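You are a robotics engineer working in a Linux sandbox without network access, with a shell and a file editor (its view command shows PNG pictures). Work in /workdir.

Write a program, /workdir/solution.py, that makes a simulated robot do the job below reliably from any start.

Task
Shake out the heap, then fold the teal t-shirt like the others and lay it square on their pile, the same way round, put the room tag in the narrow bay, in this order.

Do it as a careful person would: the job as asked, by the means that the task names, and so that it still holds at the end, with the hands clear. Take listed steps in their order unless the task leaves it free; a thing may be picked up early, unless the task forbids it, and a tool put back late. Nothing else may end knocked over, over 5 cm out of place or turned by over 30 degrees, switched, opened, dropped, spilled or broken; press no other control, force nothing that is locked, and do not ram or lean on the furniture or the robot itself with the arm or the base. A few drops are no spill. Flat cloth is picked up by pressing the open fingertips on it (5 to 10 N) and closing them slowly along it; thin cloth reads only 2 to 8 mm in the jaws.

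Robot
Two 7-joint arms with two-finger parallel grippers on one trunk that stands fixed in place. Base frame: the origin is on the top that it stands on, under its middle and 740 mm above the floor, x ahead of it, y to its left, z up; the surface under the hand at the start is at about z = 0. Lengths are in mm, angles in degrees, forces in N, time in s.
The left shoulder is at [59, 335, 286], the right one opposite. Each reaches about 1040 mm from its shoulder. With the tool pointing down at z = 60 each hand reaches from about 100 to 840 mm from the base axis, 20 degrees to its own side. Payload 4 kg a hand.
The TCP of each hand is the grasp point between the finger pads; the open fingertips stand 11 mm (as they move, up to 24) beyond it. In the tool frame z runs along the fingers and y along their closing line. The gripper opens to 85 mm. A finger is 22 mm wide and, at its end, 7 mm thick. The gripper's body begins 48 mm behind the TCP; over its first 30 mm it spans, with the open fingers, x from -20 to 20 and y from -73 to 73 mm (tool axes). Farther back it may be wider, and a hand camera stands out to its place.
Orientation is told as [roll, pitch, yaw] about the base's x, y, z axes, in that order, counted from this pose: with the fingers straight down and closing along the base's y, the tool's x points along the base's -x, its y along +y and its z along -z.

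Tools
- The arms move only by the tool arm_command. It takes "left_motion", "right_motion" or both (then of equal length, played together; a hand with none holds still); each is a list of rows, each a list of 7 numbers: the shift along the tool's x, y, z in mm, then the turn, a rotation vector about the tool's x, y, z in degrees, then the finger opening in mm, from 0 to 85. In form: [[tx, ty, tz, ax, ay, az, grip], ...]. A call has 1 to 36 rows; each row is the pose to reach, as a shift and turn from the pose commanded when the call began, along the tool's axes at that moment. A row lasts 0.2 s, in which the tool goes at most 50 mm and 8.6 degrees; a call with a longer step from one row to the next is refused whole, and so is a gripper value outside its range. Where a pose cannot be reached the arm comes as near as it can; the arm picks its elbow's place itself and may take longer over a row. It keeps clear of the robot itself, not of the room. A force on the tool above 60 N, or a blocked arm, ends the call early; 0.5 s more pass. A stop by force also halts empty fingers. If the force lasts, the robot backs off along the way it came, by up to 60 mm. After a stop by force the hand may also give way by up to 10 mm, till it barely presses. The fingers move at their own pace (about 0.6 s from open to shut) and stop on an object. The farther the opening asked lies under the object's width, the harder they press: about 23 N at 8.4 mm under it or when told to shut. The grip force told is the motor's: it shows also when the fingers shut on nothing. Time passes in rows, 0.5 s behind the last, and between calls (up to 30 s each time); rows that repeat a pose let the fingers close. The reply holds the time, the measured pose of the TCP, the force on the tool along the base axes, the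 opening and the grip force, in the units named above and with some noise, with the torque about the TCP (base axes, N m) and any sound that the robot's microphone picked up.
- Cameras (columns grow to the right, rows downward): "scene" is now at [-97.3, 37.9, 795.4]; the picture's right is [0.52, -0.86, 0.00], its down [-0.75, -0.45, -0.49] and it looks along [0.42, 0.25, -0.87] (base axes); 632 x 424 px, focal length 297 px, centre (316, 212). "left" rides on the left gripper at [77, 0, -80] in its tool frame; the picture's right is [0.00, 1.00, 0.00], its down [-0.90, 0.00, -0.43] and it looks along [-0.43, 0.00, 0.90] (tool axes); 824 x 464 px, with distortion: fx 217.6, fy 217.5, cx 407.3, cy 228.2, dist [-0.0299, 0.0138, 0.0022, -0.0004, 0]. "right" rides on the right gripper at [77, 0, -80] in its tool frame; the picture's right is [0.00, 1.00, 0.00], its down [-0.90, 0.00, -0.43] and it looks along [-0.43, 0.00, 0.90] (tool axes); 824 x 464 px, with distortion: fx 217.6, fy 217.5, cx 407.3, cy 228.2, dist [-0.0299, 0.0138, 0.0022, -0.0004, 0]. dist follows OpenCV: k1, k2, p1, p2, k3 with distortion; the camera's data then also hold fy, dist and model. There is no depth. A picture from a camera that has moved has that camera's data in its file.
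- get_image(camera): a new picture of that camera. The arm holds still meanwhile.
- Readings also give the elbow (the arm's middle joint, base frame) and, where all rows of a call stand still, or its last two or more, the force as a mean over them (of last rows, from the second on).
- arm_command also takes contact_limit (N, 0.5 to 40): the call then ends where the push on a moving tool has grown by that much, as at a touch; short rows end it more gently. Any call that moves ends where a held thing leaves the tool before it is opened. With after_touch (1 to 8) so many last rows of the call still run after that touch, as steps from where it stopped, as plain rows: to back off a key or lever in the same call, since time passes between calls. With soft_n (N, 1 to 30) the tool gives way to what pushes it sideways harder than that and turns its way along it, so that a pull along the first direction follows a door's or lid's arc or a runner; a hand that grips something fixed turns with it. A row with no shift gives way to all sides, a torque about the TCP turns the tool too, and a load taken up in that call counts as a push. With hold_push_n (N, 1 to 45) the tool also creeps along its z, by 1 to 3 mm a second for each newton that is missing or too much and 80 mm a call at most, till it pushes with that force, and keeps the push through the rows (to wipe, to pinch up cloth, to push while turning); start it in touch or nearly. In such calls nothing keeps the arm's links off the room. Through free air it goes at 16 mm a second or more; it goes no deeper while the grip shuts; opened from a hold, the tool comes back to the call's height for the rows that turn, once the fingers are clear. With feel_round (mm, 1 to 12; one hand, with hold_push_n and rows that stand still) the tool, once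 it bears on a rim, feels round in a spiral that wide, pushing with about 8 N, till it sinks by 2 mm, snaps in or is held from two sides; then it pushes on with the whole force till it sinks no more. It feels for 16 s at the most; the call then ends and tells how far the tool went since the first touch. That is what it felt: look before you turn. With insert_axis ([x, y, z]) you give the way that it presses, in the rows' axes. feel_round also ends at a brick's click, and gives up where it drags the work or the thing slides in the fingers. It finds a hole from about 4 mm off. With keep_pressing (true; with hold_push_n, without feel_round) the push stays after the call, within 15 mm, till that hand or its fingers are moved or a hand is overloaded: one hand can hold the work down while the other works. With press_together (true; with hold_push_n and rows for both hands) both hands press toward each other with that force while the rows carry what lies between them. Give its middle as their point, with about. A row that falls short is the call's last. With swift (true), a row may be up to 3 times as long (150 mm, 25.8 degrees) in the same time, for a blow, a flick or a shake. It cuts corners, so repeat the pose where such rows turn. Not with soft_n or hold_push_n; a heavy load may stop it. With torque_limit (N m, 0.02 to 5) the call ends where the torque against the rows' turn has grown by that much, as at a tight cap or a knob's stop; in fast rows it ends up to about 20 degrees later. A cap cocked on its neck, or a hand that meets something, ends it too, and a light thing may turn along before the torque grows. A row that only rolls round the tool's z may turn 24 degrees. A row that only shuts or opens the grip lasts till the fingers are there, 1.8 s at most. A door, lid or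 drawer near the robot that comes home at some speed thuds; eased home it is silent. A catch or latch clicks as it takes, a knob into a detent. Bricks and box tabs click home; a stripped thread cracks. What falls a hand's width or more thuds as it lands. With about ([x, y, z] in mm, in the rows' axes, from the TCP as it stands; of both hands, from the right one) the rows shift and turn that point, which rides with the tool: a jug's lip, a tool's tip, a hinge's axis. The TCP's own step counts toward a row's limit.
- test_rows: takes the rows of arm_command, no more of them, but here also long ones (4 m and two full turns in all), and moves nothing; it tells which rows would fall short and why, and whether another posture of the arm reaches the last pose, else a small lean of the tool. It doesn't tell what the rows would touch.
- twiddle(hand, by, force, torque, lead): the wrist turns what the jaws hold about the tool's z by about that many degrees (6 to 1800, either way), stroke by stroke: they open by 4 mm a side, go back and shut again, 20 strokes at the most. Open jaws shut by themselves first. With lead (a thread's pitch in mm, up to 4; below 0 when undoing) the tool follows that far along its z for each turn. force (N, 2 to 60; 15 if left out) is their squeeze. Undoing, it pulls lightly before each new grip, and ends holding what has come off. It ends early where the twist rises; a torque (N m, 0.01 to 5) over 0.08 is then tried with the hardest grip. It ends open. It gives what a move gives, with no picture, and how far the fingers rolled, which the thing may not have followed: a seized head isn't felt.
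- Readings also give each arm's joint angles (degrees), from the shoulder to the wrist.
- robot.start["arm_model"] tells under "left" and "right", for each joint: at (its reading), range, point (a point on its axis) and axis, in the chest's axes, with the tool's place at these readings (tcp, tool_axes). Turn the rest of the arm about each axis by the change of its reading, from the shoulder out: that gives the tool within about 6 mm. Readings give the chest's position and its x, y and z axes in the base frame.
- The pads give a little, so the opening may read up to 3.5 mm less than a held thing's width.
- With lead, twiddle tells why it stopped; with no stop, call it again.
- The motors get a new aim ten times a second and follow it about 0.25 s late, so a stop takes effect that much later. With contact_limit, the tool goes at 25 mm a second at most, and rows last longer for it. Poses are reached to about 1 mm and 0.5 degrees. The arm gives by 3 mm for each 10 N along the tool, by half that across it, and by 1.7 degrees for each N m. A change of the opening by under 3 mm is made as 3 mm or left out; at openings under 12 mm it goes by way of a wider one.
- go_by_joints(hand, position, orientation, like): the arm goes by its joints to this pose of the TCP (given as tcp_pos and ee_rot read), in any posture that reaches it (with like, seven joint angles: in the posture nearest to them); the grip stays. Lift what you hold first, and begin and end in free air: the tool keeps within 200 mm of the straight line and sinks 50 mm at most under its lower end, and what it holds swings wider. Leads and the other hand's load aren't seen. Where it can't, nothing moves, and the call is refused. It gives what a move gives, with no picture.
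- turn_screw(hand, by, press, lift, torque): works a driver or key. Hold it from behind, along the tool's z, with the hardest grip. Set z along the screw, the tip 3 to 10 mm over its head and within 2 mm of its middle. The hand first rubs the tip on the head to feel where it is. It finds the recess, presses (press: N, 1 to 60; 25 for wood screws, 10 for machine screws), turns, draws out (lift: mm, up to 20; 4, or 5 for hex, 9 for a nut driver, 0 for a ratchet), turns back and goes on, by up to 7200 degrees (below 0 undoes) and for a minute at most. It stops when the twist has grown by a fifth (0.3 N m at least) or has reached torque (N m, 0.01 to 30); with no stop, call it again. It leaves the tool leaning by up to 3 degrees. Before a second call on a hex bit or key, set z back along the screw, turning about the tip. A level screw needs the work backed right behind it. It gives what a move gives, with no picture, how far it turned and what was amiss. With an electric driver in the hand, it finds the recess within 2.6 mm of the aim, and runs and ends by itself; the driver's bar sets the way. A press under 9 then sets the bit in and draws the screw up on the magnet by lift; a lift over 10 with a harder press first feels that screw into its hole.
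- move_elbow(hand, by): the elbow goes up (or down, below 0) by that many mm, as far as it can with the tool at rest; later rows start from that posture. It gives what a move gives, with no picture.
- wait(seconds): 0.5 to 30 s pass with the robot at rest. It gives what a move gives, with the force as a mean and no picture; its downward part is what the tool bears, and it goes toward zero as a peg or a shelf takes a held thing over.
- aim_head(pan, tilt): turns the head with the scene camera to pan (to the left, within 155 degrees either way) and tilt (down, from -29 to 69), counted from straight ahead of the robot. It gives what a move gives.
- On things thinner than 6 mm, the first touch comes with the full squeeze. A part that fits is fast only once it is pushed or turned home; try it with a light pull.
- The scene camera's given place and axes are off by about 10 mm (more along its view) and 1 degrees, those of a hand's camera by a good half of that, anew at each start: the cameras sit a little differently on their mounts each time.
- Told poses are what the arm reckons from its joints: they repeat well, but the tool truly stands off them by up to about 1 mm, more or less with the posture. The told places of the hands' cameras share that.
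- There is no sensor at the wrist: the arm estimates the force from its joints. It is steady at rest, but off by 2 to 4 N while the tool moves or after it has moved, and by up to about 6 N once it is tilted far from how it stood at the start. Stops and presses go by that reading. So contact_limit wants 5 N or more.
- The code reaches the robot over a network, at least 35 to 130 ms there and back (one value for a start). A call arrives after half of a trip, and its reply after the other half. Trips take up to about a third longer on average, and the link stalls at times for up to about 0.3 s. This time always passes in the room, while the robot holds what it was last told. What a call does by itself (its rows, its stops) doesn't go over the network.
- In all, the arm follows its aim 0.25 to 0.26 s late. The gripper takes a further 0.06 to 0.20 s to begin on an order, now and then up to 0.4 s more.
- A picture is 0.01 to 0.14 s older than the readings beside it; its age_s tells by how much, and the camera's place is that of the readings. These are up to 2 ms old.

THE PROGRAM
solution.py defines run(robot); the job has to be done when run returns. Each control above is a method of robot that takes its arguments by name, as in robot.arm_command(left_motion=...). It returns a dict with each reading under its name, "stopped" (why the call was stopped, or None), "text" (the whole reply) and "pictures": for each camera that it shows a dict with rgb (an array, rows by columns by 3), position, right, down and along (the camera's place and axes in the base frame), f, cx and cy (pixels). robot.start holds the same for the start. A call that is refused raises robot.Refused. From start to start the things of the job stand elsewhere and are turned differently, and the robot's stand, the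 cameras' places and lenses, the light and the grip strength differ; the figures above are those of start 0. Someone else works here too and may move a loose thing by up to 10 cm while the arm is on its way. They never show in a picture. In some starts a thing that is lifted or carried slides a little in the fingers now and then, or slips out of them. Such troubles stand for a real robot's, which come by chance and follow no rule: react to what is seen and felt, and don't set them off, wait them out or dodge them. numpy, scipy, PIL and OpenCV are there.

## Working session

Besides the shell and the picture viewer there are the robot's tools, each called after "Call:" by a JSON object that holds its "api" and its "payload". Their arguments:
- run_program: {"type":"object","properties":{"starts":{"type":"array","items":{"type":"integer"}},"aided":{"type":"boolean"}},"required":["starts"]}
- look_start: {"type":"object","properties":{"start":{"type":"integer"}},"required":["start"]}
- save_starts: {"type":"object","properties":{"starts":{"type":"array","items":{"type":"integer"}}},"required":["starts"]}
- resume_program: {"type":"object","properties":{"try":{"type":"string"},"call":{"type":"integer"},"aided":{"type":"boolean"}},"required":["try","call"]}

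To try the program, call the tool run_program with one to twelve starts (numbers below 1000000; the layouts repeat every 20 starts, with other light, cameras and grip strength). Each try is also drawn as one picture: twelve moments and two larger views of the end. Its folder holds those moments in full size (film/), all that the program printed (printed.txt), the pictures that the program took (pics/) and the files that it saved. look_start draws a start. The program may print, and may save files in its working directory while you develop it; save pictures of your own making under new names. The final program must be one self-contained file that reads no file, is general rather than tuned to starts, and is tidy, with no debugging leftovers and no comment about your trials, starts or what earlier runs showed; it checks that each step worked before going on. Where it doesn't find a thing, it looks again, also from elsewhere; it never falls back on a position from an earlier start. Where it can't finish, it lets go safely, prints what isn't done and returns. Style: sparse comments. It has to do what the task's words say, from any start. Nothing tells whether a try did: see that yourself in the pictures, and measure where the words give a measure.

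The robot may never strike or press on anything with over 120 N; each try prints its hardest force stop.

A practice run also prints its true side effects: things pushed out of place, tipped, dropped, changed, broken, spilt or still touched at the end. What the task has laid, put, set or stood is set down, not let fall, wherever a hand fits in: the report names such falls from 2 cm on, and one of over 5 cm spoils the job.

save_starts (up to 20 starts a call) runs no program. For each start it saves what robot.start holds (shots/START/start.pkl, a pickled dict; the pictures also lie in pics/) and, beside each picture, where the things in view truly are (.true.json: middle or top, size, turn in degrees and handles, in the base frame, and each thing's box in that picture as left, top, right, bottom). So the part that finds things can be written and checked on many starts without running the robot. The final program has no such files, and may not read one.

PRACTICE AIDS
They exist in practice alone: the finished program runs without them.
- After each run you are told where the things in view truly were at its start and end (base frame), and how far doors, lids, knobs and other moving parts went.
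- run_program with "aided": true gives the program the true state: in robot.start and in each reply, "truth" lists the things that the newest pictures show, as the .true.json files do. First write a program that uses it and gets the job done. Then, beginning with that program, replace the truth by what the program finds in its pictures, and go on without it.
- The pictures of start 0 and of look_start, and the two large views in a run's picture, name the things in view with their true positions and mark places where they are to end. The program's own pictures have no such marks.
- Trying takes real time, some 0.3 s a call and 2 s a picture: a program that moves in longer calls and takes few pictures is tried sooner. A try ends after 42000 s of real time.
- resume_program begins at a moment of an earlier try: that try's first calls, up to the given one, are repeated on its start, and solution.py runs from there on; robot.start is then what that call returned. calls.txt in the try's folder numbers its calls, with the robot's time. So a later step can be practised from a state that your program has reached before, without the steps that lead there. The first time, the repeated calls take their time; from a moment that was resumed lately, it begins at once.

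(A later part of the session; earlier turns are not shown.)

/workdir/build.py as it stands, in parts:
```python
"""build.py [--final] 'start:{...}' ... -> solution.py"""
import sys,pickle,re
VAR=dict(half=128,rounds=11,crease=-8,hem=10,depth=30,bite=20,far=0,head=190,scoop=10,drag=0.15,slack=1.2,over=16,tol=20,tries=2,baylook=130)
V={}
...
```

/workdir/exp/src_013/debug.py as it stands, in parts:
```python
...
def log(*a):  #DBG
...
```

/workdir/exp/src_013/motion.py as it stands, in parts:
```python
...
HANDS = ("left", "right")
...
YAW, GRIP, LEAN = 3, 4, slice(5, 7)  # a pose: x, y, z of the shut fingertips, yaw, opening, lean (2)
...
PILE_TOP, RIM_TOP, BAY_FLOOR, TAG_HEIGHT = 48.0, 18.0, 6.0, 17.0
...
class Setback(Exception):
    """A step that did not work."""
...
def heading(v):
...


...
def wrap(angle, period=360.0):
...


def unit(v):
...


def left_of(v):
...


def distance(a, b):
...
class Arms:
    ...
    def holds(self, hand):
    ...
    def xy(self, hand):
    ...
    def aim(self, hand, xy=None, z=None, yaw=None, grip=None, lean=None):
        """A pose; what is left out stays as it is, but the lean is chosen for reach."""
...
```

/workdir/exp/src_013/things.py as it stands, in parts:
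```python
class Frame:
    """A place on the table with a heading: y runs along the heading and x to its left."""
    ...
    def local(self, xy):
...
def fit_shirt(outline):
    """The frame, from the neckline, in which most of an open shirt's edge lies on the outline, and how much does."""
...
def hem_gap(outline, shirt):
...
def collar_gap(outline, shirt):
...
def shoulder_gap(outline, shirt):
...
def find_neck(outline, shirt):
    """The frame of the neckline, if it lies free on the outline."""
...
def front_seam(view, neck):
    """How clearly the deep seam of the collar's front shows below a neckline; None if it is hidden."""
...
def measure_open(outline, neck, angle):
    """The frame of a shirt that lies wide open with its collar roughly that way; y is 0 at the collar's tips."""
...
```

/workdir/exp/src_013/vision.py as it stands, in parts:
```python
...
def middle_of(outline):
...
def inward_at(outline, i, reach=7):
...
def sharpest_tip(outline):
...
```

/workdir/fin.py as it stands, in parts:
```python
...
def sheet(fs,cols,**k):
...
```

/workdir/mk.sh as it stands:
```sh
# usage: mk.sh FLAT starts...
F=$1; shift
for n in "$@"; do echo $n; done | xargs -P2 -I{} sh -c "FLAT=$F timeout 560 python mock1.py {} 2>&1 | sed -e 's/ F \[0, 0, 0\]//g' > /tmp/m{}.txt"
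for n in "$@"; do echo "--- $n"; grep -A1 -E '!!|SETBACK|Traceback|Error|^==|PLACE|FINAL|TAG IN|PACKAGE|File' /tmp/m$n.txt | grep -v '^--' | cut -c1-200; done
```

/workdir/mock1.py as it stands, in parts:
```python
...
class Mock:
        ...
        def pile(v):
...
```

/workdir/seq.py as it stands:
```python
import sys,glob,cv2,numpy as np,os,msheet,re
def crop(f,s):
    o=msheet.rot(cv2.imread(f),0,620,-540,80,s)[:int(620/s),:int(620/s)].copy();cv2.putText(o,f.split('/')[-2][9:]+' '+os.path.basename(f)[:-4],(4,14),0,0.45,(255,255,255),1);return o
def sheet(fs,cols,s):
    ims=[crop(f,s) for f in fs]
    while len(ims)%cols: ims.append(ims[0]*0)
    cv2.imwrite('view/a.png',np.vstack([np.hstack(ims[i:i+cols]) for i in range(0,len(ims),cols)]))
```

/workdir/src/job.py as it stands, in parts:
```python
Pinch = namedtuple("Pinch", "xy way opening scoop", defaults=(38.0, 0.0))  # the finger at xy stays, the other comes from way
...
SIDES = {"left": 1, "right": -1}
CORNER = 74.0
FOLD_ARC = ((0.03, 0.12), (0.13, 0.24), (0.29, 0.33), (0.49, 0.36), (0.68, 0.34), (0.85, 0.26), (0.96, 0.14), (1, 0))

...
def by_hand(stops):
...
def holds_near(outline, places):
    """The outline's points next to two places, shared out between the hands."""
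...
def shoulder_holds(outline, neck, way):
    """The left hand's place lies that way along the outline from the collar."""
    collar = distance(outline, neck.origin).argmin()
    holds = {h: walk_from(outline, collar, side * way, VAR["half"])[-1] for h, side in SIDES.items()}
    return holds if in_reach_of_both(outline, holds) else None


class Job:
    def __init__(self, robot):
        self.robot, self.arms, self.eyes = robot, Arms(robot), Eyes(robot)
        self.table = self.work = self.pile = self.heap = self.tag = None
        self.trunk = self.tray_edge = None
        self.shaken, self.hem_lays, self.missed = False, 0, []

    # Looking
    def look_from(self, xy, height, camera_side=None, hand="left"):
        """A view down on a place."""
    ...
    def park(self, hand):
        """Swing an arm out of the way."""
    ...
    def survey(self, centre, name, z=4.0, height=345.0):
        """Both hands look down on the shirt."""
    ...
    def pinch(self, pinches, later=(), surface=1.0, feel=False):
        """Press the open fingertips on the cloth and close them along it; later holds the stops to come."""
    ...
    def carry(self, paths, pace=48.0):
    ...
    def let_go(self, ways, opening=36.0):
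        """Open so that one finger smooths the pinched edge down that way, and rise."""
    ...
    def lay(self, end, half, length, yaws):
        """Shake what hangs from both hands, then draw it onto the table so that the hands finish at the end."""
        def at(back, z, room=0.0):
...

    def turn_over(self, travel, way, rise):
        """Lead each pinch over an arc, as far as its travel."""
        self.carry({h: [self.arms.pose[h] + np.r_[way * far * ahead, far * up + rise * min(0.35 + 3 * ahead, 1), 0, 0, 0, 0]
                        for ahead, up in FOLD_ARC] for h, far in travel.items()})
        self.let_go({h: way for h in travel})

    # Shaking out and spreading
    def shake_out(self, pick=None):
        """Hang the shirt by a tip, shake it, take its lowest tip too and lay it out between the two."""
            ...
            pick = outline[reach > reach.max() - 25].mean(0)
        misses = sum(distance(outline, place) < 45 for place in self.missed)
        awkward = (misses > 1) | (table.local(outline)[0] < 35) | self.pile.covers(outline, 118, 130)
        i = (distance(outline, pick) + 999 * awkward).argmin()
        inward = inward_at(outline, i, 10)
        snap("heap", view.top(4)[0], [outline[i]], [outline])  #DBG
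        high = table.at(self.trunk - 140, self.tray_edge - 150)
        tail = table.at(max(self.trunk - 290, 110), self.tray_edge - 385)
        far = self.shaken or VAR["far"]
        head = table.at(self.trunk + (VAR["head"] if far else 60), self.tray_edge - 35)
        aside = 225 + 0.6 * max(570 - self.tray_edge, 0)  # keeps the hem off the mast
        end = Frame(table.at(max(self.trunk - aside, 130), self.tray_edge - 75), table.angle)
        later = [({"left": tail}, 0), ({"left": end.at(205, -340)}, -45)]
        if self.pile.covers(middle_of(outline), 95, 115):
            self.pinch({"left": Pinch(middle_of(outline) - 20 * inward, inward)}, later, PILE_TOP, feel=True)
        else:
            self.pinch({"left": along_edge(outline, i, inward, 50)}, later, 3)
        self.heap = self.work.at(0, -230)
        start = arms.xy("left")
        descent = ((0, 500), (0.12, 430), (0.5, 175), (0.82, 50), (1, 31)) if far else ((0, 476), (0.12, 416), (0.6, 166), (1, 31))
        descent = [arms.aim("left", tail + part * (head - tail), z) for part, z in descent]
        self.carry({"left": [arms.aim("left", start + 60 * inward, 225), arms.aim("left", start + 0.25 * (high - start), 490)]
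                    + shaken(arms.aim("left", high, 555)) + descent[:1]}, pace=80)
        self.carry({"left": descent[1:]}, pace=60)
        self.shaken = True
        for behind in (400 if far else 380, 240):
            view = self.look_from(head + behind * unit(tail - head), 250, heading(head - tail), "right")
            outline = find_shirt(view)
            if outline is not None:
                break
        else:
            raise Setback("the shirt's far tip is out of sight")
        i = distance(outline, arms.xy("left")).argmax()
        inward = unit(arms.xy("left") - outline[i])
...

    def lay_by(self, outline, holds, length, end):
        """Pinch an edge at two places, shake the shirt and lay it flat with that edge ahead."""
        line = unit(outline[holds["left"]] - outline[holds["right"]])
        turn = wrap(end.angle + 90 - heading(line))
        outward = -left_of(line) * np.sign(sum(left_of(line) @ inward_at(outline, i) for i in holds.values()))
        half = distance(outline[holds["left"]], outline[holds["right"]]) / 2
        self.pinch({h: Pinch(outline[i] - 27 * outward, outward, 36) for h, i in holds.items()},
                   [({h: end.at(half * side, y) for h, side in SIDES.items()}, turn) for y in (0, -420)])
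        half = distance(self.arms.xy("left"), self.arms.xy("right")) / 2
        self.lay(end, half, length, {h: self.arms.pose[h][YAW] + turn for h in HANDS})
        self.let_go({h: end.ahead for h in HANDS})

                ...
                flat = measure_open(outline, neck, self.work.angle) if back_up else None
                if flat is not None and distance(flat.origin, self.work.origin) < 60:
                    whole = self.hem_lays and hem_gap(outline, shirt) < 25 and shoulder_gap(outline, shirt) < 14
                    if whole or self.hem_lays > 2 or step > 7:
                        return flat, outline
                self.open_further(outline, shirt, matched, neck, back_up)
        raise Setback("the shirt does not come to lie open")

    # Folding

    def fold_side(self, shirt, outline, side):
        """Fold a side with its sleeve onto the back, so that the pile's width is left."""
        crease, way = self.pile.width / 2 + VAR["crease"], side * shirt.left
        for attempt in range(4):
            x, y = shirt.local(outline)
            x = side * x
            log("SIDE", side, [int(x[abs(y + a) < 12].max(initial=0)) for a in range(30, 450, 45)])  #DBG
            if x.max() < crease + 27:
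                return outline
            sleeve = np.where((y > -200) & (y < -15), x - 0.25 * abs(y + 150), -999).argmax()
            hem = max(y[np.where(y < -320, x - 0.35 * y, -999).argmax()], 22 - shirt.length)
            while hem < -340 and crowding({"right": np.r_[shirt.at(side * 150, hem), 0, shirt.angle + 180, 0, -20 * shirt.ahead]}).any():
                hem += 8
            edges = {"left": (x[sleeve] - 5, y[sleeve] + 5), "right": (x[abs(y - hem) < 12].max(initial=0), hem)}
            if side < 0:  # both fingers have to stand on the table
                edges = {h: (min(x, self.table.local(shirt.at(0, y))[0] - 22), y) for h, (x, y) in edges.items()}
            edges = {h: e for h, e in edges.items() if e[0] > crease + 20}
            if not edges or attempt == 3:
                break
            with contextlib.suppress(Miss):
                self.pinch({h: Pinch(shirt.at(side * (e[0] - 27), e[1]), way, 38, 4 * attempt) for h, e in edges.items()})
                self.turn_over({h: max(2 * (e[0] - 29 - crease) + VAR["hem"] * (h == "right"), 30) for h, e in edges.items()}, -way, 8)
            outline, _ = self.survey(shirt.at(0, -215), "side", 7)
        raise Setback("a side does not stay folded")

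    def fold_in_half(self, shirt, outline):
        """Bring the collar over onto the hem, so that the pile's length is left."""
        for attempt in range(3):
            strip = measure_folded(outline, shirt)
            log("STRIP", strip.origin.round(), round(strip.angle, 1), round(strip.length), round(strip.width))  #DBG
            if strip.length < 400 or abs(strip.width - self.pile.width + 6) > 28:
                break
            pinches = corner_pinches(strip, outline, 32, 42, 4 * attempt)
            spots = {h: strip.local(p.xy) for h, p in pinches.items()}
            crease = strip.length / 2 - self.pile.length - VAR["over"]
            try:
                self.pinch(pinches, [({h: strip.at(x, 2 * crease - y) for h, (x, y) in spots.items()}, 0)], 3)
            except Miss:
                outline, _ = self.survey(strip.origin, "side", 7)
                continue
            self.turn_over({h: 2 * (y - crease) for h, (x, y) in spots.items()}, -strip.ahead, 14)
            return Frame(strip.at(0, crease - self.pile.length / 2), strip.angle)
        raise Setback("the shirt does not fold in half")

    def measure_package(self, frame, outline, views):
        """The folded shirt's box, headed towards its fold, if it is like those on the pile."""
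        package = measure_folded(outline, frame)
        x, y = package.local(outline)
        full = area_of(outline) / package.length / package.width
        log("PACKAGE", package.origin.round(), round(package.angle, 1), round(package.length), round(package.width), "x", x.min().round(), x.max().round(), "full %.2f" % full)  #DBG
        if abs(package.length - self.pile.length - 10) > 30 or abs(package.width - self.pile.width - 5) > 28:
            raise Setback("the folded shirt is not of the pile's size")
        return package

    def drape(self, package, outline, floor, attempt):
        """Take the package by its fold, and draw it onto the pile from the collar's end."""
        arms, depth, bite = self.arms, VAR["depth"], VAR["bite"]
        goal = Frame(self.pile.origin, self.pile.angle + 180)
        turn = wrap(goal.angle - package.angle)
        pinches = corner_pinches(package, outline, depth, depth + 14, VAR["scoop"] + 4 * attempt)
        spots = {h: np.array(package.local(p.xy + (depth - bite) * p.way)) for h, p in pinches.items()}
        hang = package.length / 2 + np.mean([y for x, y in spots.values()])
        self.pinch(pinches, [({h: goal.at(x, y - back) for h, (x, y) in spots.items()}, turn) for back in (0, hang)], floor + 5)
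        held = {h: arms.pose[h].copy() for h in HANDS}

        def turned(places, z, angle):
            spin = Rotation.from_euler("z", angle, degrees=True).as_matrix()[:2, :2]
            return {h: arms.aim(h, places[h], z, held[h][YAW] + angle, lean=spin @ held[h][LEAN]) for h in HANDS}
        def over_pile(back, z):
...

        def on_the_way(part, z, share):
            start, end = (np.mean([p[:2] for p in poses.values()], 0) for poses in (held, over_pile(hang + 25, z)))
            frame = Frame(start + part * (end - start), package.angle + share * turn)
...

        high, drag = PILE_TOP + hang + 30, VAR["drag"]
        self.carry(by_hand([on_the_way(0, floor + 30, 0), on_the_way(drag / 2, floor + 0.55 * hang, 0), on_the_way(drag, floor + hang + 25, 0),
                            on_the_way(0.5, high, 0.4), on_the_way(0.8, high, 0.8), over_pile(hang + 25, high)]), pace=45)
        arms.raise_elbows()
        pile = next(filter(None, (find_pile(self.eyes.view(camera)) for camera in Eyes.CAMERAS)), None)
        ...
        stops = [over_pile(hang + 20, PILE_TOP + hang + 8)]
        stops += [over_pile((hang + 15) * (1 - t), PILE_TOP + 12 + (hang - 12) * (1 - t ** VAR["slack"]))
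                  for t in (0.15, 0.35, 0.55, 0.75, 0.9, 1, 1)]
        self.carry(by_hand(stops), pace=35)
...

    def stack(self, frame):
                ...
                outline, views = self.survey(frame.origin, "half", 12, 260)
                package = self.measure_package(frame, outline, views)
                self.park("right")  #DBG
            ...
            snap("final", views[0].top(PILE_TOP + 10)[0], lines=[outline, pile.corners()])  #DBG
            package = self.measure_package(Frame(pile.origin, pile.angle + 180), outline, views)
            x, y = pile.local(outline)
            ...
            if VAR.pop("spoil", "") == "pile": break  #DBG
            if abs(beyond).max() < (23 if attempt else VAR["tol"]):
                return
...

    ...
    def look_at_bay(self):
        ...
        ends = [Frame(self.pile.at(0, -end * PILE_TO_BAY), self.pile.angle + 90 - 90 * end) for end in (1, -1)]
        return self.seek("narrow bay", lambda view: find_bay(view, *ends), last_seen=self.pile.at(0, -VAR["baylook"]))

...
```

View /workdir/runs/013_start10/film.png

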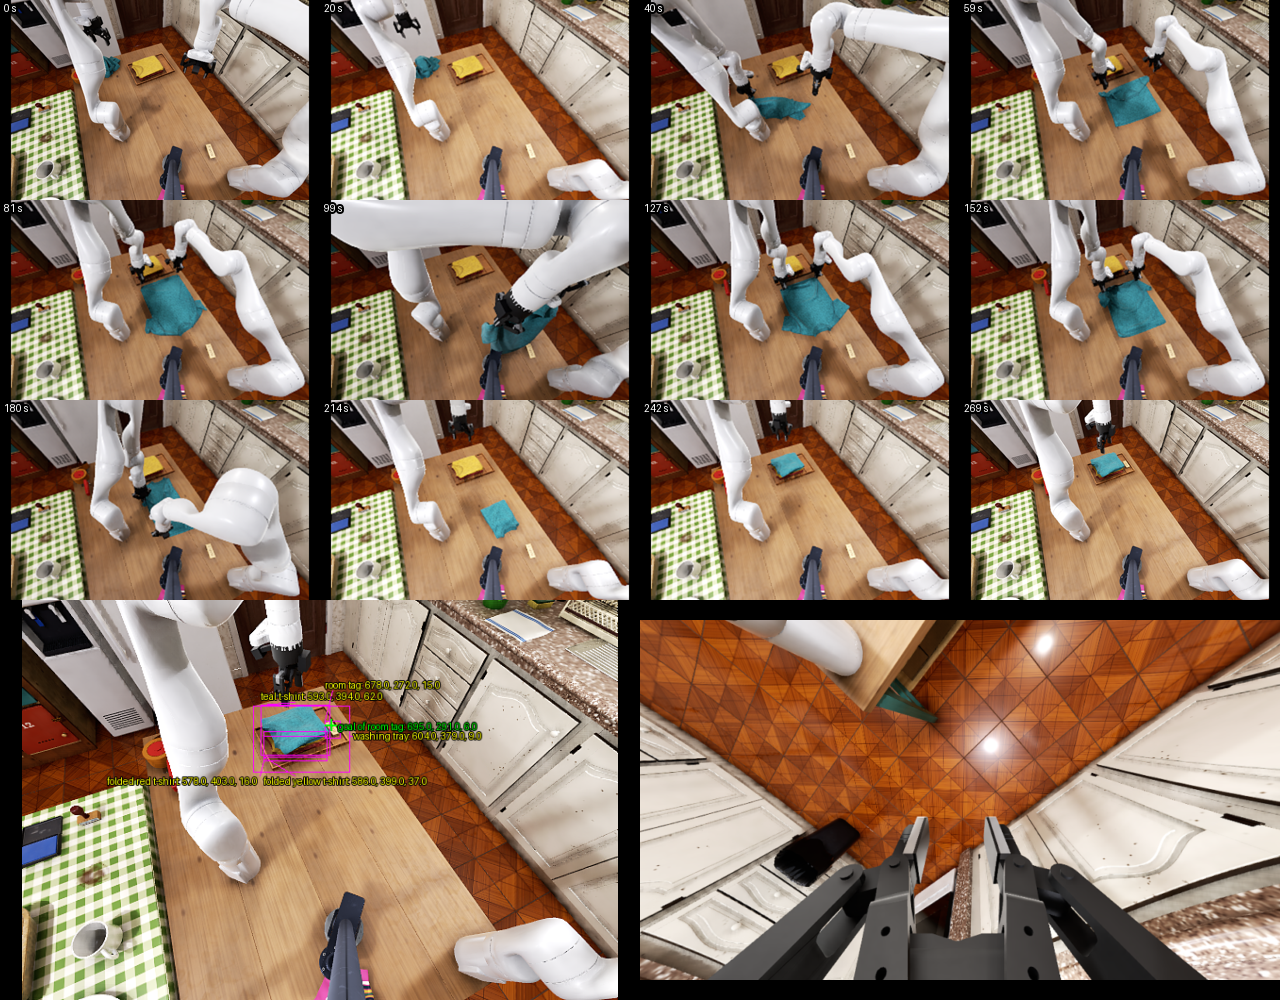

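```bash
cd /workdir && for d in runs/012_start{5,6,7,14,18,4,8,9} runs/013_start{13,0,10,11,15,16,7}; do echo "$(basename $d | cut -c3,9-) $(grep -E 'SIDE -1' $d/log.txt | tail -1 | cut -d' ' -f4-) $(grep -E 'SIDE 1' $d/log.txt | tail -1 | cut -d' ' -f4-) n=$(grep -c SIDE $d/log.txt) $(grep -E 'PACKAGE' $d/log.txt | sed -e 's/.*\] [0-9.-]* //' | tr '\n' '|')"; done; python - <<'EOF'
import fin,glob
fs=[]
for n in (13,0,10,11,15,16,7):
    f=sorted(glob.glob('runs/013_start%d/s*.jpg'%n)); fs.append(f[-4:])
fin.sheet([f[k] for k in (1,2) for f in fs],7,half=245,s=1.9)
EOF
```

```text
2t5 [80, 82, 83, 84, 85, 86, 85, 83, 80, 75] [78, 81, 83, 83, 82, 82, 82, 80, 77, 71] n=4 245 168 x -91.0 89.0 full 0.88|244 185 x -95.0 96.0 full 0.91|242 193 x -101.0 101.0 full 0.91|
2t6 [91, 88, 77, 81, 84, 86, 87, 85, 84, 80] [73, 74, 75, 76, 79, 80, 82, 83, 81, 72] n=4 230 174 x -89.0 90.0 full 0.88|228 190 x -105.0 99.0 full 0.91|
2t7 [83, 82, 80, 80, 83, 85, 85, 83, 78, 68] [82, 80, 83, 85, 86, 87, 85, 84, 82, 67] n=4 216 172 x -89.0 90.0 full 0.93|224 188 x -97.0 97.0 full 0.94|
2t14 [84, 80, 80, 79, 80, 77, 72, 67, 68, 65] [77, 78, 80, 81, 82, 84, 85, 86, 87, 73] n=4 226 166 x -89.0 95.0 full 0.93|229 184 x -100.0 99.0 full 0.93|
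2t18 [83, 84, 84, 84, 85, 85, 84, 82, 78, 65] [75, 78, 80, 81, 83, 84, 85, 86, 84, 61] n=4 218 174 x -90.0 90.0 full 0.91|227 188 x -98.0 96.0 full 0.94|
2t4 [84, 83, 83, 83, 82, 84, 84, 84, 84, 76] [69, 79, 82, 85, 87, 87, 87, 85, 84, 79] n=8 240 172 x -88.0 96.0 full 0.88|232 196 x -102.0 102.0 full 0.92|232 174 x -89.0 90.0 full 0.91|231 193 x -100.0 100.0 full 0.94|
2t8 [86, 89, 84, 84, 83, 82, 81, 79, 78, 68] [76, 81, 81, 83, 85, 85, 84, 82, 79, 70] n=4 215 181 x -93.0 92.0 full 0.94|221 194 x -100.0 101.0 full 0.90|
2t9 [80, 80, 81, 81, 83, 85, 84, 84, 83, 80] [85, 87, 90, 92, 94, 94, 94, 92, 89, 74] n=4 224 176 x -92.0 92.0 full 0.93|224 186 x -95.0 96.0 full 0.94|
3t13 [88, 88, 86, 86, 87, 85, 84, 81, 80, 74] [77, 79, 80, 83, 85, 87, 90, 91, 92, 78] n=4 222 179 x -92.0 92.0 full 0.93|222 196 x -102.0 102.0 full 0.95|
3t0 [83, 83, 82, 81, 79, 76, 73, 71, 67, 56] [83, 83, 84, 88, 88, 90, 91, 91, 90, 78] n=4 228 164 x -85.0 87.0 full 0.92|229 188 x -99.0 100.0 full 0.95|
3t10 [87, 84, 82, 84, 85, 85, 83, 79, 74, 67] [77, 80, 81, 81, 81, 81, 79, 75, 69, 62] n=4 219 175 x -91.0 89.0 full 0.92|223 199 x -108.0 110.0 full 0.93|
3t11 [81, 87, 89, 91, 92, 93, 92, 88, 87, 85] [87, 92, 94, 95, 96, 95, 91, 88, 86, 78] n=4 227 184 x -98.0 100.0 full 0.91|223 195 x -101.0 101.0 full 0.92|
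3t15 [78, 83, 83, 83, 83, 84, 85, 86, 83, 72] [85, 82, 84, 85, 85, 84, 83, 82, 78, 68] n=4 220 172 x -89.0 93.0 full 0.92|225 184 x -94.0 95.0 full 0.92|
3t16 [91, 88, 80, 80, 81, 81, 82, 84, 82, 78] [76, 84, 87, 86, 85, 85, 83, 83, 81, 74] n=4 225 176 x -89.0 90.0 full 0.91|225 194 x -103.0 103.0 full 0.91|
3t7 [85, 85, 85, 87, 89, 90, 92, 92, 89, 74] [69, 78, 79, 82, 84, 85, 82, 78, 75, 70] n=4 236 171 x -91.0 91.0 full 0.90|232 196 x -103.0 104.0 full 0.93|
```

View /workdir/view/a.png

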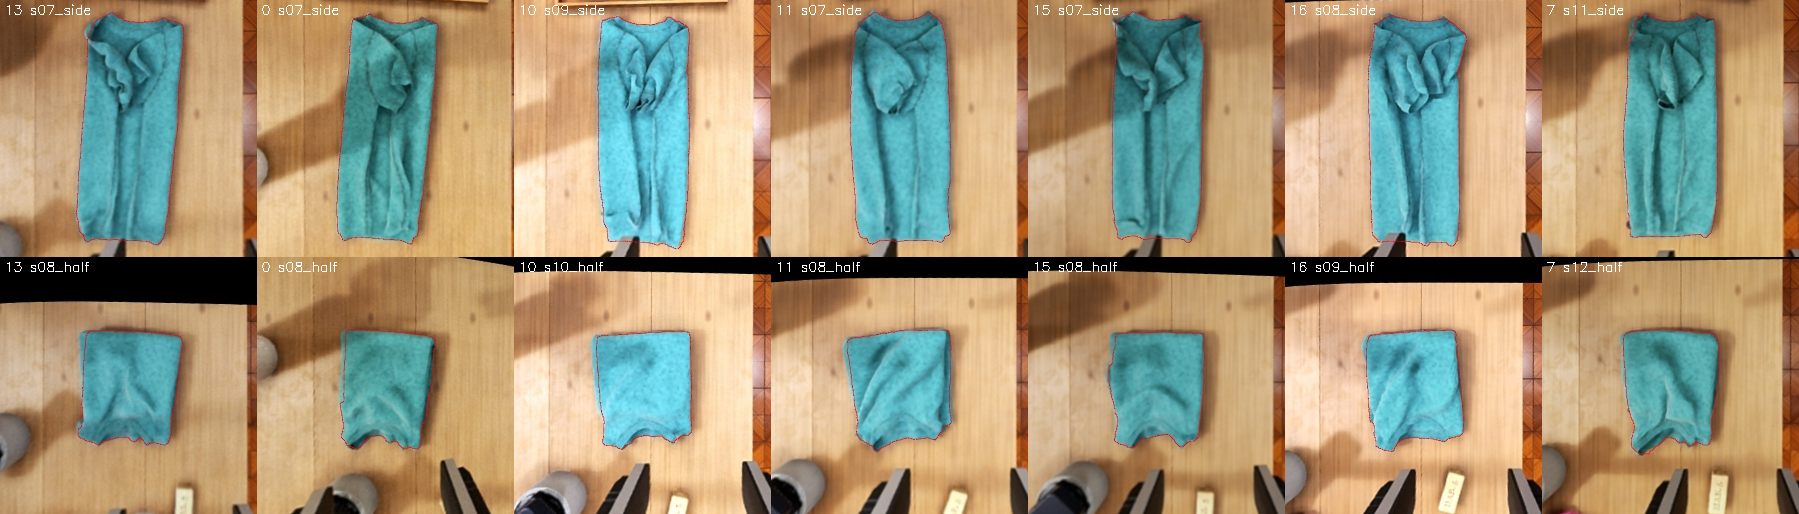

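```bash
cd /workdir && python -c "
import seq,glob
fs=sorted(glob.glob('runs/013_start12/s*.jpg'))[1:11]+[f for n in (11,15,16,0,13) for f in sorted(glob.glob('runs/013_start%d/s*.jpg'%n))[1:3]];seq.sheet(fs,7,2.5)"
```

```text
(no output)
```

View /workdir/view/a.png

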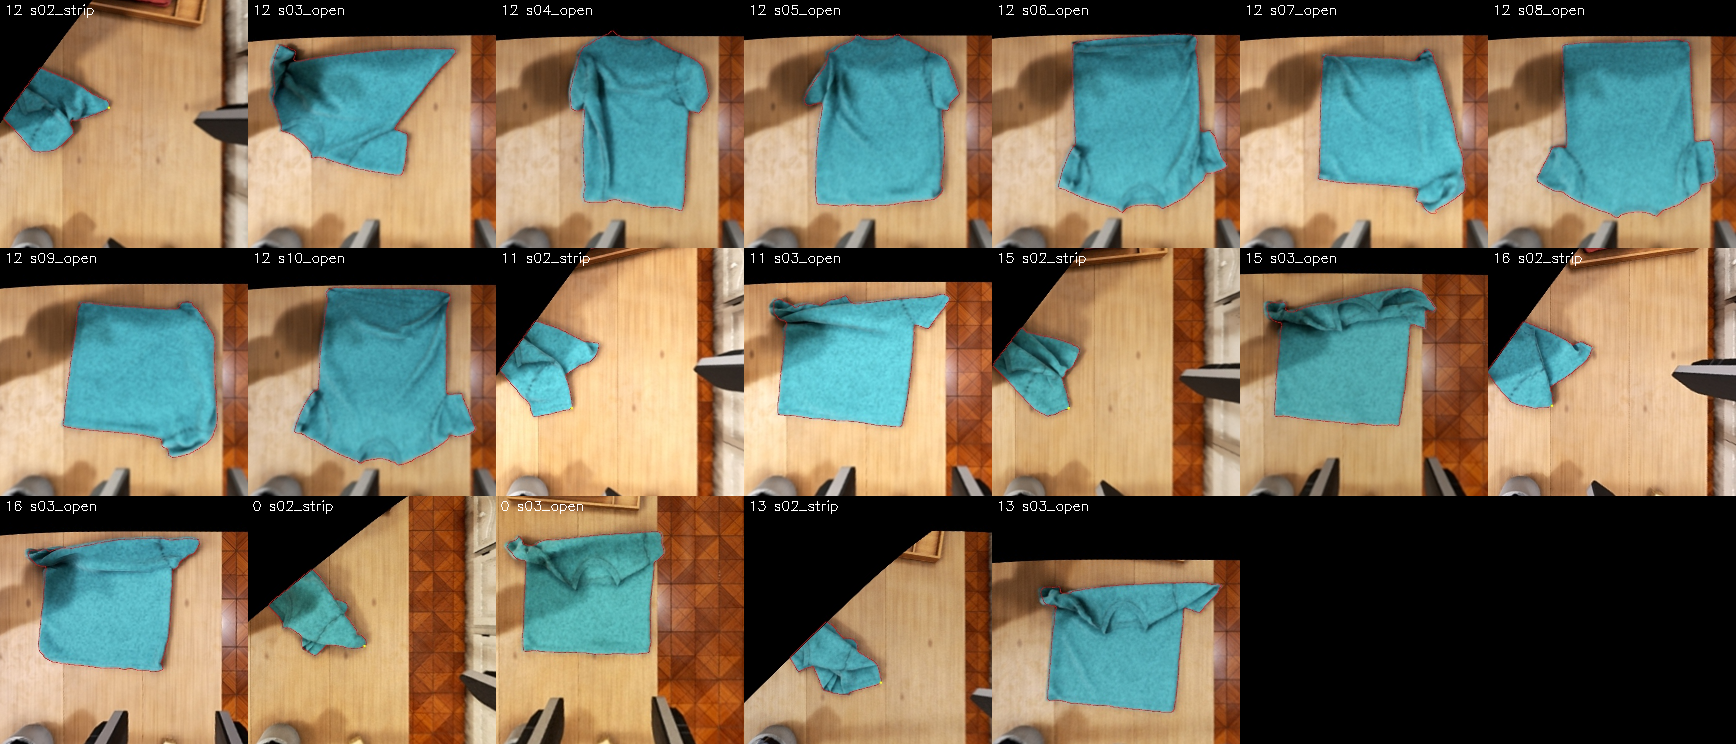

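```bash
cd /workdir && python - <<'EOF'
p='src/job.py';s=open(p).read()
def rep(a,b):
    global s
    assert s.count(a)==1,(s.count(a),a)
    s=s.replace(a,b)
rep("        self.shaken, self.hem_lays, self.missed = False, 0, []\n",
    "        self.shaken, self.back_up, self.lays, self.missed = False, None, [], []\n")
rep("""        far = self.shaken or VAR["far"]
        head = table.at(self.trunk + (VAR["head"] if far else 60), self.tray_edge - 35)
""","""        head = table.at(self.trunk + 190, self.tray_edge - 35)
""")
rep("""        descent = ((0, 500), (0.12, 430), (0.5, 175), (0.82, 50), (1, 31)) if far else ((0, 476), (0.12, 416), (0.6, 166), (1, 31))
        descent = [arms.aim("left", tail + part * (head - tail), z) for part, z in descent]
""","""        descent = [arms.aim("left", tail + part * (head - tail), z) for part, z in DESCENT]
""")
rep("""FOLD_ARC = (""","""DESCENT = ((0, 500), (0.12, 430), (0.5, 175), (0.82, 50), (1, 31))
FOLD_ARC = (""")
rep("""        self.heap = self.work.at(0, -230)
        start""","""        self.heap, self.back_up, self.lays = self.work.at(0, -230), None, []
        start""")
rep("for behind in (400 if far else 380, 240):","for behind in (400, 240):")
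a=s.index("    def lay_by(");b=s.index("    # Folding")
s=s[:a]+'''    def lay_by(self, edge, outline, holds):
        """Pinch an edge at two places, shake the shirt and lay it flat with that edge ahead."""
        length, place = EDGES[edge]
        end = Frame(self.work.at(*place), self.work.angle)
        line = unit(outline[holds["left"]] - outline[holds["right"]])
        turn = wrap(end.angle + 90 - heading(line))
        turns_over = sum(left_of(line) @ inward_at(outline, i) for i in holds.values()) < 0
        outward = left_of(line) * (1 if turns_over else -1)
        half = distance(outline[holds["left"]], outline[holds["right"]]) / 2
        self.pinch({h: Pinch(outline[i] - 27 * outward, outward, 36) for h, i in holds.items()},
                   [({h: end.at(half * side, y) for h, side in SIDES.items()}, turn) for y in (0, -420)])
        half = distance(self.arms.xy("left"), self.arms.xy("right")) / 2
        self.lay(end, half, length, {h: self.arms.pose[h][YAW] + turn for h in HANDS})
        self.let_go({h: end.ahead for h in HANDS})
        self.lays.append(edge)
        if self.back_up is not None:
            self.back_up = self.back_up != turns_over
        log("LAID", edge, "back up", self.back_up)  #DBG

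    def tell_face(self, neck, views, clear):
        """Which face is up, by the collar's front seam; a crumpled collar may hide it, so then what is known stays."""
        seams = [seam for seam in (front_seam(view, neck) for view in views) if seam is not None]
        if not seams:
            self.park("right")
            seams = [front_seam(self.look_from(neck.at(0, -30), 220), neck) or 0]
        log("SEAM", np.round(seams, 2), clear, self.back_up)  #DBG
        if self.back_up is None or max(seams) > 1.2 or clear and max(seams) < 0.75:
            self.back_up = max(seams) < 0.92

    def open_further(self, outline, shirt, matched, neck):
        """One step towards a shirt that lies open: by its hem, else by its shoulders or a side, else by a tip."""
        collar = neck or matched > 700 and collar_gap(outline, shirt) < 50 and shirt
        hem = (matched > 490 and hem_gap(outline, shirt) < (25 if collar else 45)
               and holds_near(outline, shirt.at(np.array([132, -132]), -420)))
        nearly_done = self.back_up and shirt.ahead @ self.work.ahead > 0.5
        if hem and self.lays[-1:] != ["hem"] and (neck is None or nearly_done):
            return self.lay_by("hem", outline, hem)
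        way = 1 if self.back_up else -1  # the left hand is to take the wearer's left side
        shoulders = collar and shoulder_holds(outline, collar, way)
        if shoulders:
            return self.lay_by("shoulders", outline, shoulders)
        on_table = outline[self.table.local(outline)[0] > 22]
        side = hem and self.back_up is not None and holds_near(on_table, shirt.at(way * np.array([160, 215]), np.array([-395, -140])))
        if side and self.lays[-1:] != ["side"]:
            return self.lay_by("side", on_table, side)
        shoulders = collar and shoulder_holds(outline, collar, -way)
        if shoulders:
            return self.lay_by("shoulders", outline, shoulders)
        self.shake_out(sharpest_tip(outline))

    def spread(self):
        """Get the shirt to lie open on its front, with its collar away from the robot."""
        self.back_up, self.lays = None, []
        for _ in range(VAR["rounds"]):
            with contextlib.suppress(Miss):
                if not self.shaken:
                    self.shake_out()
                outline, views = self.survey(self.work.at(0, -215), "open")
                self.heap = middle_of(outline)
                if len(self.missed) > 2 or len(self.lays) > 9:
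                    self.shake_out(sharpest_tip(outline))
                    continue
                shirt, matched = fit_shirt(outline)
                neck = find_neck(outline, shirt) if matched > 580 else None
                if neck is not None:
                    self.tell_face(neck, views, neck is not shirt)
                flat = measure_open(outline, neck, self.work.angle) if neck and self.back_up else None
                if flat is not None and distance(flat.origin, self.work.origin) < 60:
                    whole = "hem" in self.lays and hem_gap(outline, shirt) < 25 and shoulder_gap(outline, shirt) < 14
                    if whole or len(self.lays) > 5:
                        return flat, outline
                self.open_further(outline, shirt, matched, neck)
        raise Setback("the shirt does not come to lie open")

'''+s[b:]
rep("""DESCENT = (""","""EDGES = {"hem": (400, (-15, -10)), "shoulders": (380, (0, -30)), "side": (330, (0, -35))}  # length of the hang, place
DESCENT = (""")
rep('''    def turn_over(self, travel, way, rise):
        """Lead each pinch over an arc, as far as its travel."""
        self.carry({h: [self.arms.pose[h] + np.r_[way * far * ahead, far * up + rise * min(0.35 + 3 * ahead, 1), 0, 0, 0, 0]
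                        for ahead, up in FOLD_ARC] for h, far in travel.items()})
        self.let_go({h: way for h in travel})
''','''    def turn_over(self, travel, rise):
        """Lead each pinch over an arc to the end of its travel."""
        def arc(start, step):
            return [start + np.r_[step * ahead, np.linalg.norm(step) * up + rise * min(0.35 + 3 * ahead, 1), 0, 0, 0, 0]
                    for ahead, up in FOLD_ARC]

        self.carry({h: arc(self.arms.pose[h], step) for h, step in travel.items()})
        self.let_go({h: unit(step) for h, step in travel.items()})
''')
rep('''                self.turn_over({h: max(2 * (e[0] - 29 - crease) + VAR["hem"] * (h == "right"), 30) for h, e in edges.items()}, -way, 8)
''','''                across = {h: max(2 * (e[0] - 29 - crease) + VAR["hem"] * (h == "right"), 30) for h, e in edges.items()}
                self.turn_over({h: -far * (way + VAR["tilt"] * (h == "left") * shirt.ahead) for h, far in across.items()}, 8)
''')
rep("self.turn_over({h: 2 * (y - crease) for h, (x, y) in spots.items()}, -strip.ahead, 14)",
    "self.turn_over({h: 2 * (crease - y) * strip.ahead for h, (x, y) in spots.items()}, 14)")
rep('VAR["half"]','128')
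rep('arms, depth, bite = self.arms, VAR["depth"], VAR["bite"]','arms, depth, bite = self.arms, 30, 20')
rep('VAR["scoop"] + 4','10 + 4')
rep('VAR["over"]','16')
rep('VAR["baylook"]','130')
rep('VAR["slack"]','1.2')
rep('VAR["tol"]','20')
rep('''        high, drag = PILE_TOP + hang + 30, VAR["drag"]
        self.carry(by_hand([on_the_way(0, floor + 30, 0), on_the_way(drag / 2, floor + 0.55 * hang, 0), on_the_way(drag, floor + hang + 25, 0),
                            on_the_way(0.5, high, 0.4), on_the_way(0.8, high, 0.8), over_pile(hang + 25, high)]), pace=45)
''','''        high = PILE_TOP + hang + 30
        way = ((0, floor + 30, 0), (0.075, floor + 0.55 * hang, 0), (0.15, floor + hang + 25, 0), (0.5, high, 0.4), (0.8, high, 0.8))
        self.carry(by_hand([on_the_way(*stop) for stop in way] + [over_pile(hang + 25, high)]), pace=45)
''')
rep("def measure_package(self, frame, outline, views):","def measure_package(self, frame, outline):")
rep("package = self.measure_package(frame, outline, views)","package = self.measure_package(frame, outline)")
rep("package = self.measure_package(Frame(pile.origin, pile.angle + 180), outline, views)","package = self.measure_package(Frame(pile.origin, pile.angle + 180), outline)")
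open(p,'w').write(s)
p='build.py';s=open(p).read()
import re
s=re.sub(r'VAR=dict\(.*\)','VAR=dict(rounds=14,crease=-8,hem=10,tilt=0.0,tries=1)',s)
open(p,'w').write(s)
EOF
grep -n 'VAR' src/job.py | cut -c1-170
```

```text
350:        for _ in range(VAR["rounds"]):
375:        crease, way = self.pile.width / 2 + VAR["crease"], side * shirt.left
394:                across = {h: max(2 * (e[0] - 29 - crease) + VAR["hem"] * (h == "right"), 30) for h, e in edges.items()}
395:                self.turn_over({h: -far * (way + VAR["tilt"] * (h == "left") * shirt.ahead) for h, far in across.items()}, 8)
496:            if VAR.pop("spoil", "") == "pile": break  #DBG
505:        if VAR.get("spoil") == "strip": VAR.pop("spoil"); raise Setback("spoilt")  #DBG
613:    VAR.update(VARIANTS.get(tuple(int(round(x)) for x in robot.start["left_tcp_pos"][:2]), {})); log("VARIANT", VAR)  #DBG
615:        job.see_through(job.do_shirt, VAR["tries"], "folding the shirt and laying it on the pile")
```

```bash
cd /workdir && python - <<'EOF'
p='src/job.py';s=open(p).read()
a='''        side = hem and self.back_up is not None and holds_near(on_table, shirt.at(way * np.array([160, 215]), np.array([-395, -140])))
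        if side and self.lays[-1:] != ["side"]:
'''
b='''        side = holds_near(on_table, shirt.at(way * np.array([160, 215]), np.array([-395, -140])))
        if collar and hem and side and self.back_up is not None and self.lays[-1:] != ["side"]:
'''
assert a in s
open(p,'w').write(s.replace(a,b))
EOF
A='tilt=0.12,crease=-5,hem=16'; B='tilt=0.22,crease=-4,hem=18'
python build.py 1:$A 3:$A 5:$A 7:$A 9:$A 2:$B 4:$B 6:$B 8:$B 17:$B && sh mk.sh 1 1 2 2>&1 | grep -v '^MOVE' | cut -c1-150; grep -h -E 'LAID|SEAM' /tmp/m1.txt | head -8; rm -rf exp/src_014; cp -r src exp/src_014
```

```text
--- 1
PLACE trunk 385 tray 573 top 531.0
Traceback (most recent call last):
  File "/workdir/mock1.py", line 190, in <module>
    S.run(m);print('== start',n,'t %.0f awake %.0f'%(m.t,m.awake))
  File "/workdir/solution.py", line 1321, in run
    job.see_through(job.do_shirt, VAR["tries"], "folding the shirt and laying it on the pile")
  File "/workdir/solution.py", line 1306, in see_through
    step()
  File "/workdir/solution.py", line 1208, in do_shirt
    shirt, outline = self.spread()
  File "/workdir/solution.py", line 1074, in spread
    self.open_further(outline, shirt, matched, neck)
  File "/workdir/solution.py", line 1039, in open_further
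    return self.lay_by("hem", outline, hem)
TypeError: lay() missing 1 required positional argument: 'end'
--- 2
PLACE trunk 386 tray 561 top 519.0
SETBACK the shirt does not come to lie open
TAG IN BAY (array([25.,  0.]), 0)
== start 2 t 634 awake 410
```

```bash
cd /workdir && grep -n -B2 -A14 'def lay' mock1.py | cut -c1-220
```

```text
185-                if state=='near': r[:,1]*=-1;o=job.work.at(-35,17-224)
186-                c.x=np.c_[o+r[:,1:]*dirn(46)-r[:,:1]*dirn(136),z];c.v*=0
187:            def lay(job,o,h,length,end): ls(job,o,h,length,end);flat(job,'open' if length<390 else 'near')
188-            S.Job.lay_by=lay
189-            if F in '23': S.Job.shake_out=lambda job,*a:flat(job,'open' if F=='2' else 'flap')
190-        S.run(m);print('== start',n,'t %.0f awake %.0f'%(m.t,m.awake))
```

```bash
cd /workdir && sed -i "187s/.*/            def lay(job,e,o,h): ls(job,e,o,h);flat(job,'open' if e!='hem' else 'near')/" mock1.py && sh mk.sh 1 1 0 2>&1 | grep -v '^MOVE' | cut -c1-150; grep -h -E 'LAID|SEAM' /tmp/m1.txt | head -8
```

```text
--- 1
PLACE trunk 385 tray 573 top 531.0
PACKAGE [262.  13.] 51.9 237 175 x -98.0 93.0 full 0.85
  !! {'STRETCH': 27}
  !! {'STRETCH': 27}
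PACKAGE [596. 370.] 672.4 225 184 x -95.0 95.0 full 0.90
FINAL beyond (left right collar fold) [ 5. -5. -4.  7.] box [ 3. -6.] -2.6
TAG IN BAY (array([25.,  0.]), 1)
== start 1 t 300 awake 146
--- 0
PLACE trunk 335 tray 590 top 548.0
PACKAGE [225.  67.] 43.0 240 153 x -80.0 83.0 full 0.93
SETBACK the folded shirt is not of the pile's size
TAG IN BAY (array([25.,  0.]), 0)
== start 0 t 480 awake 269
LAID hem back up None
SEAM [1.3 1.3] False None
LAID shoulders back up True
SEAM [0.3 0.3] False True
LAID hem back up False
SEAM [1.3 1.3] False False
LAID shoulders back up True
SEAM [0.3 0.3] False True
```

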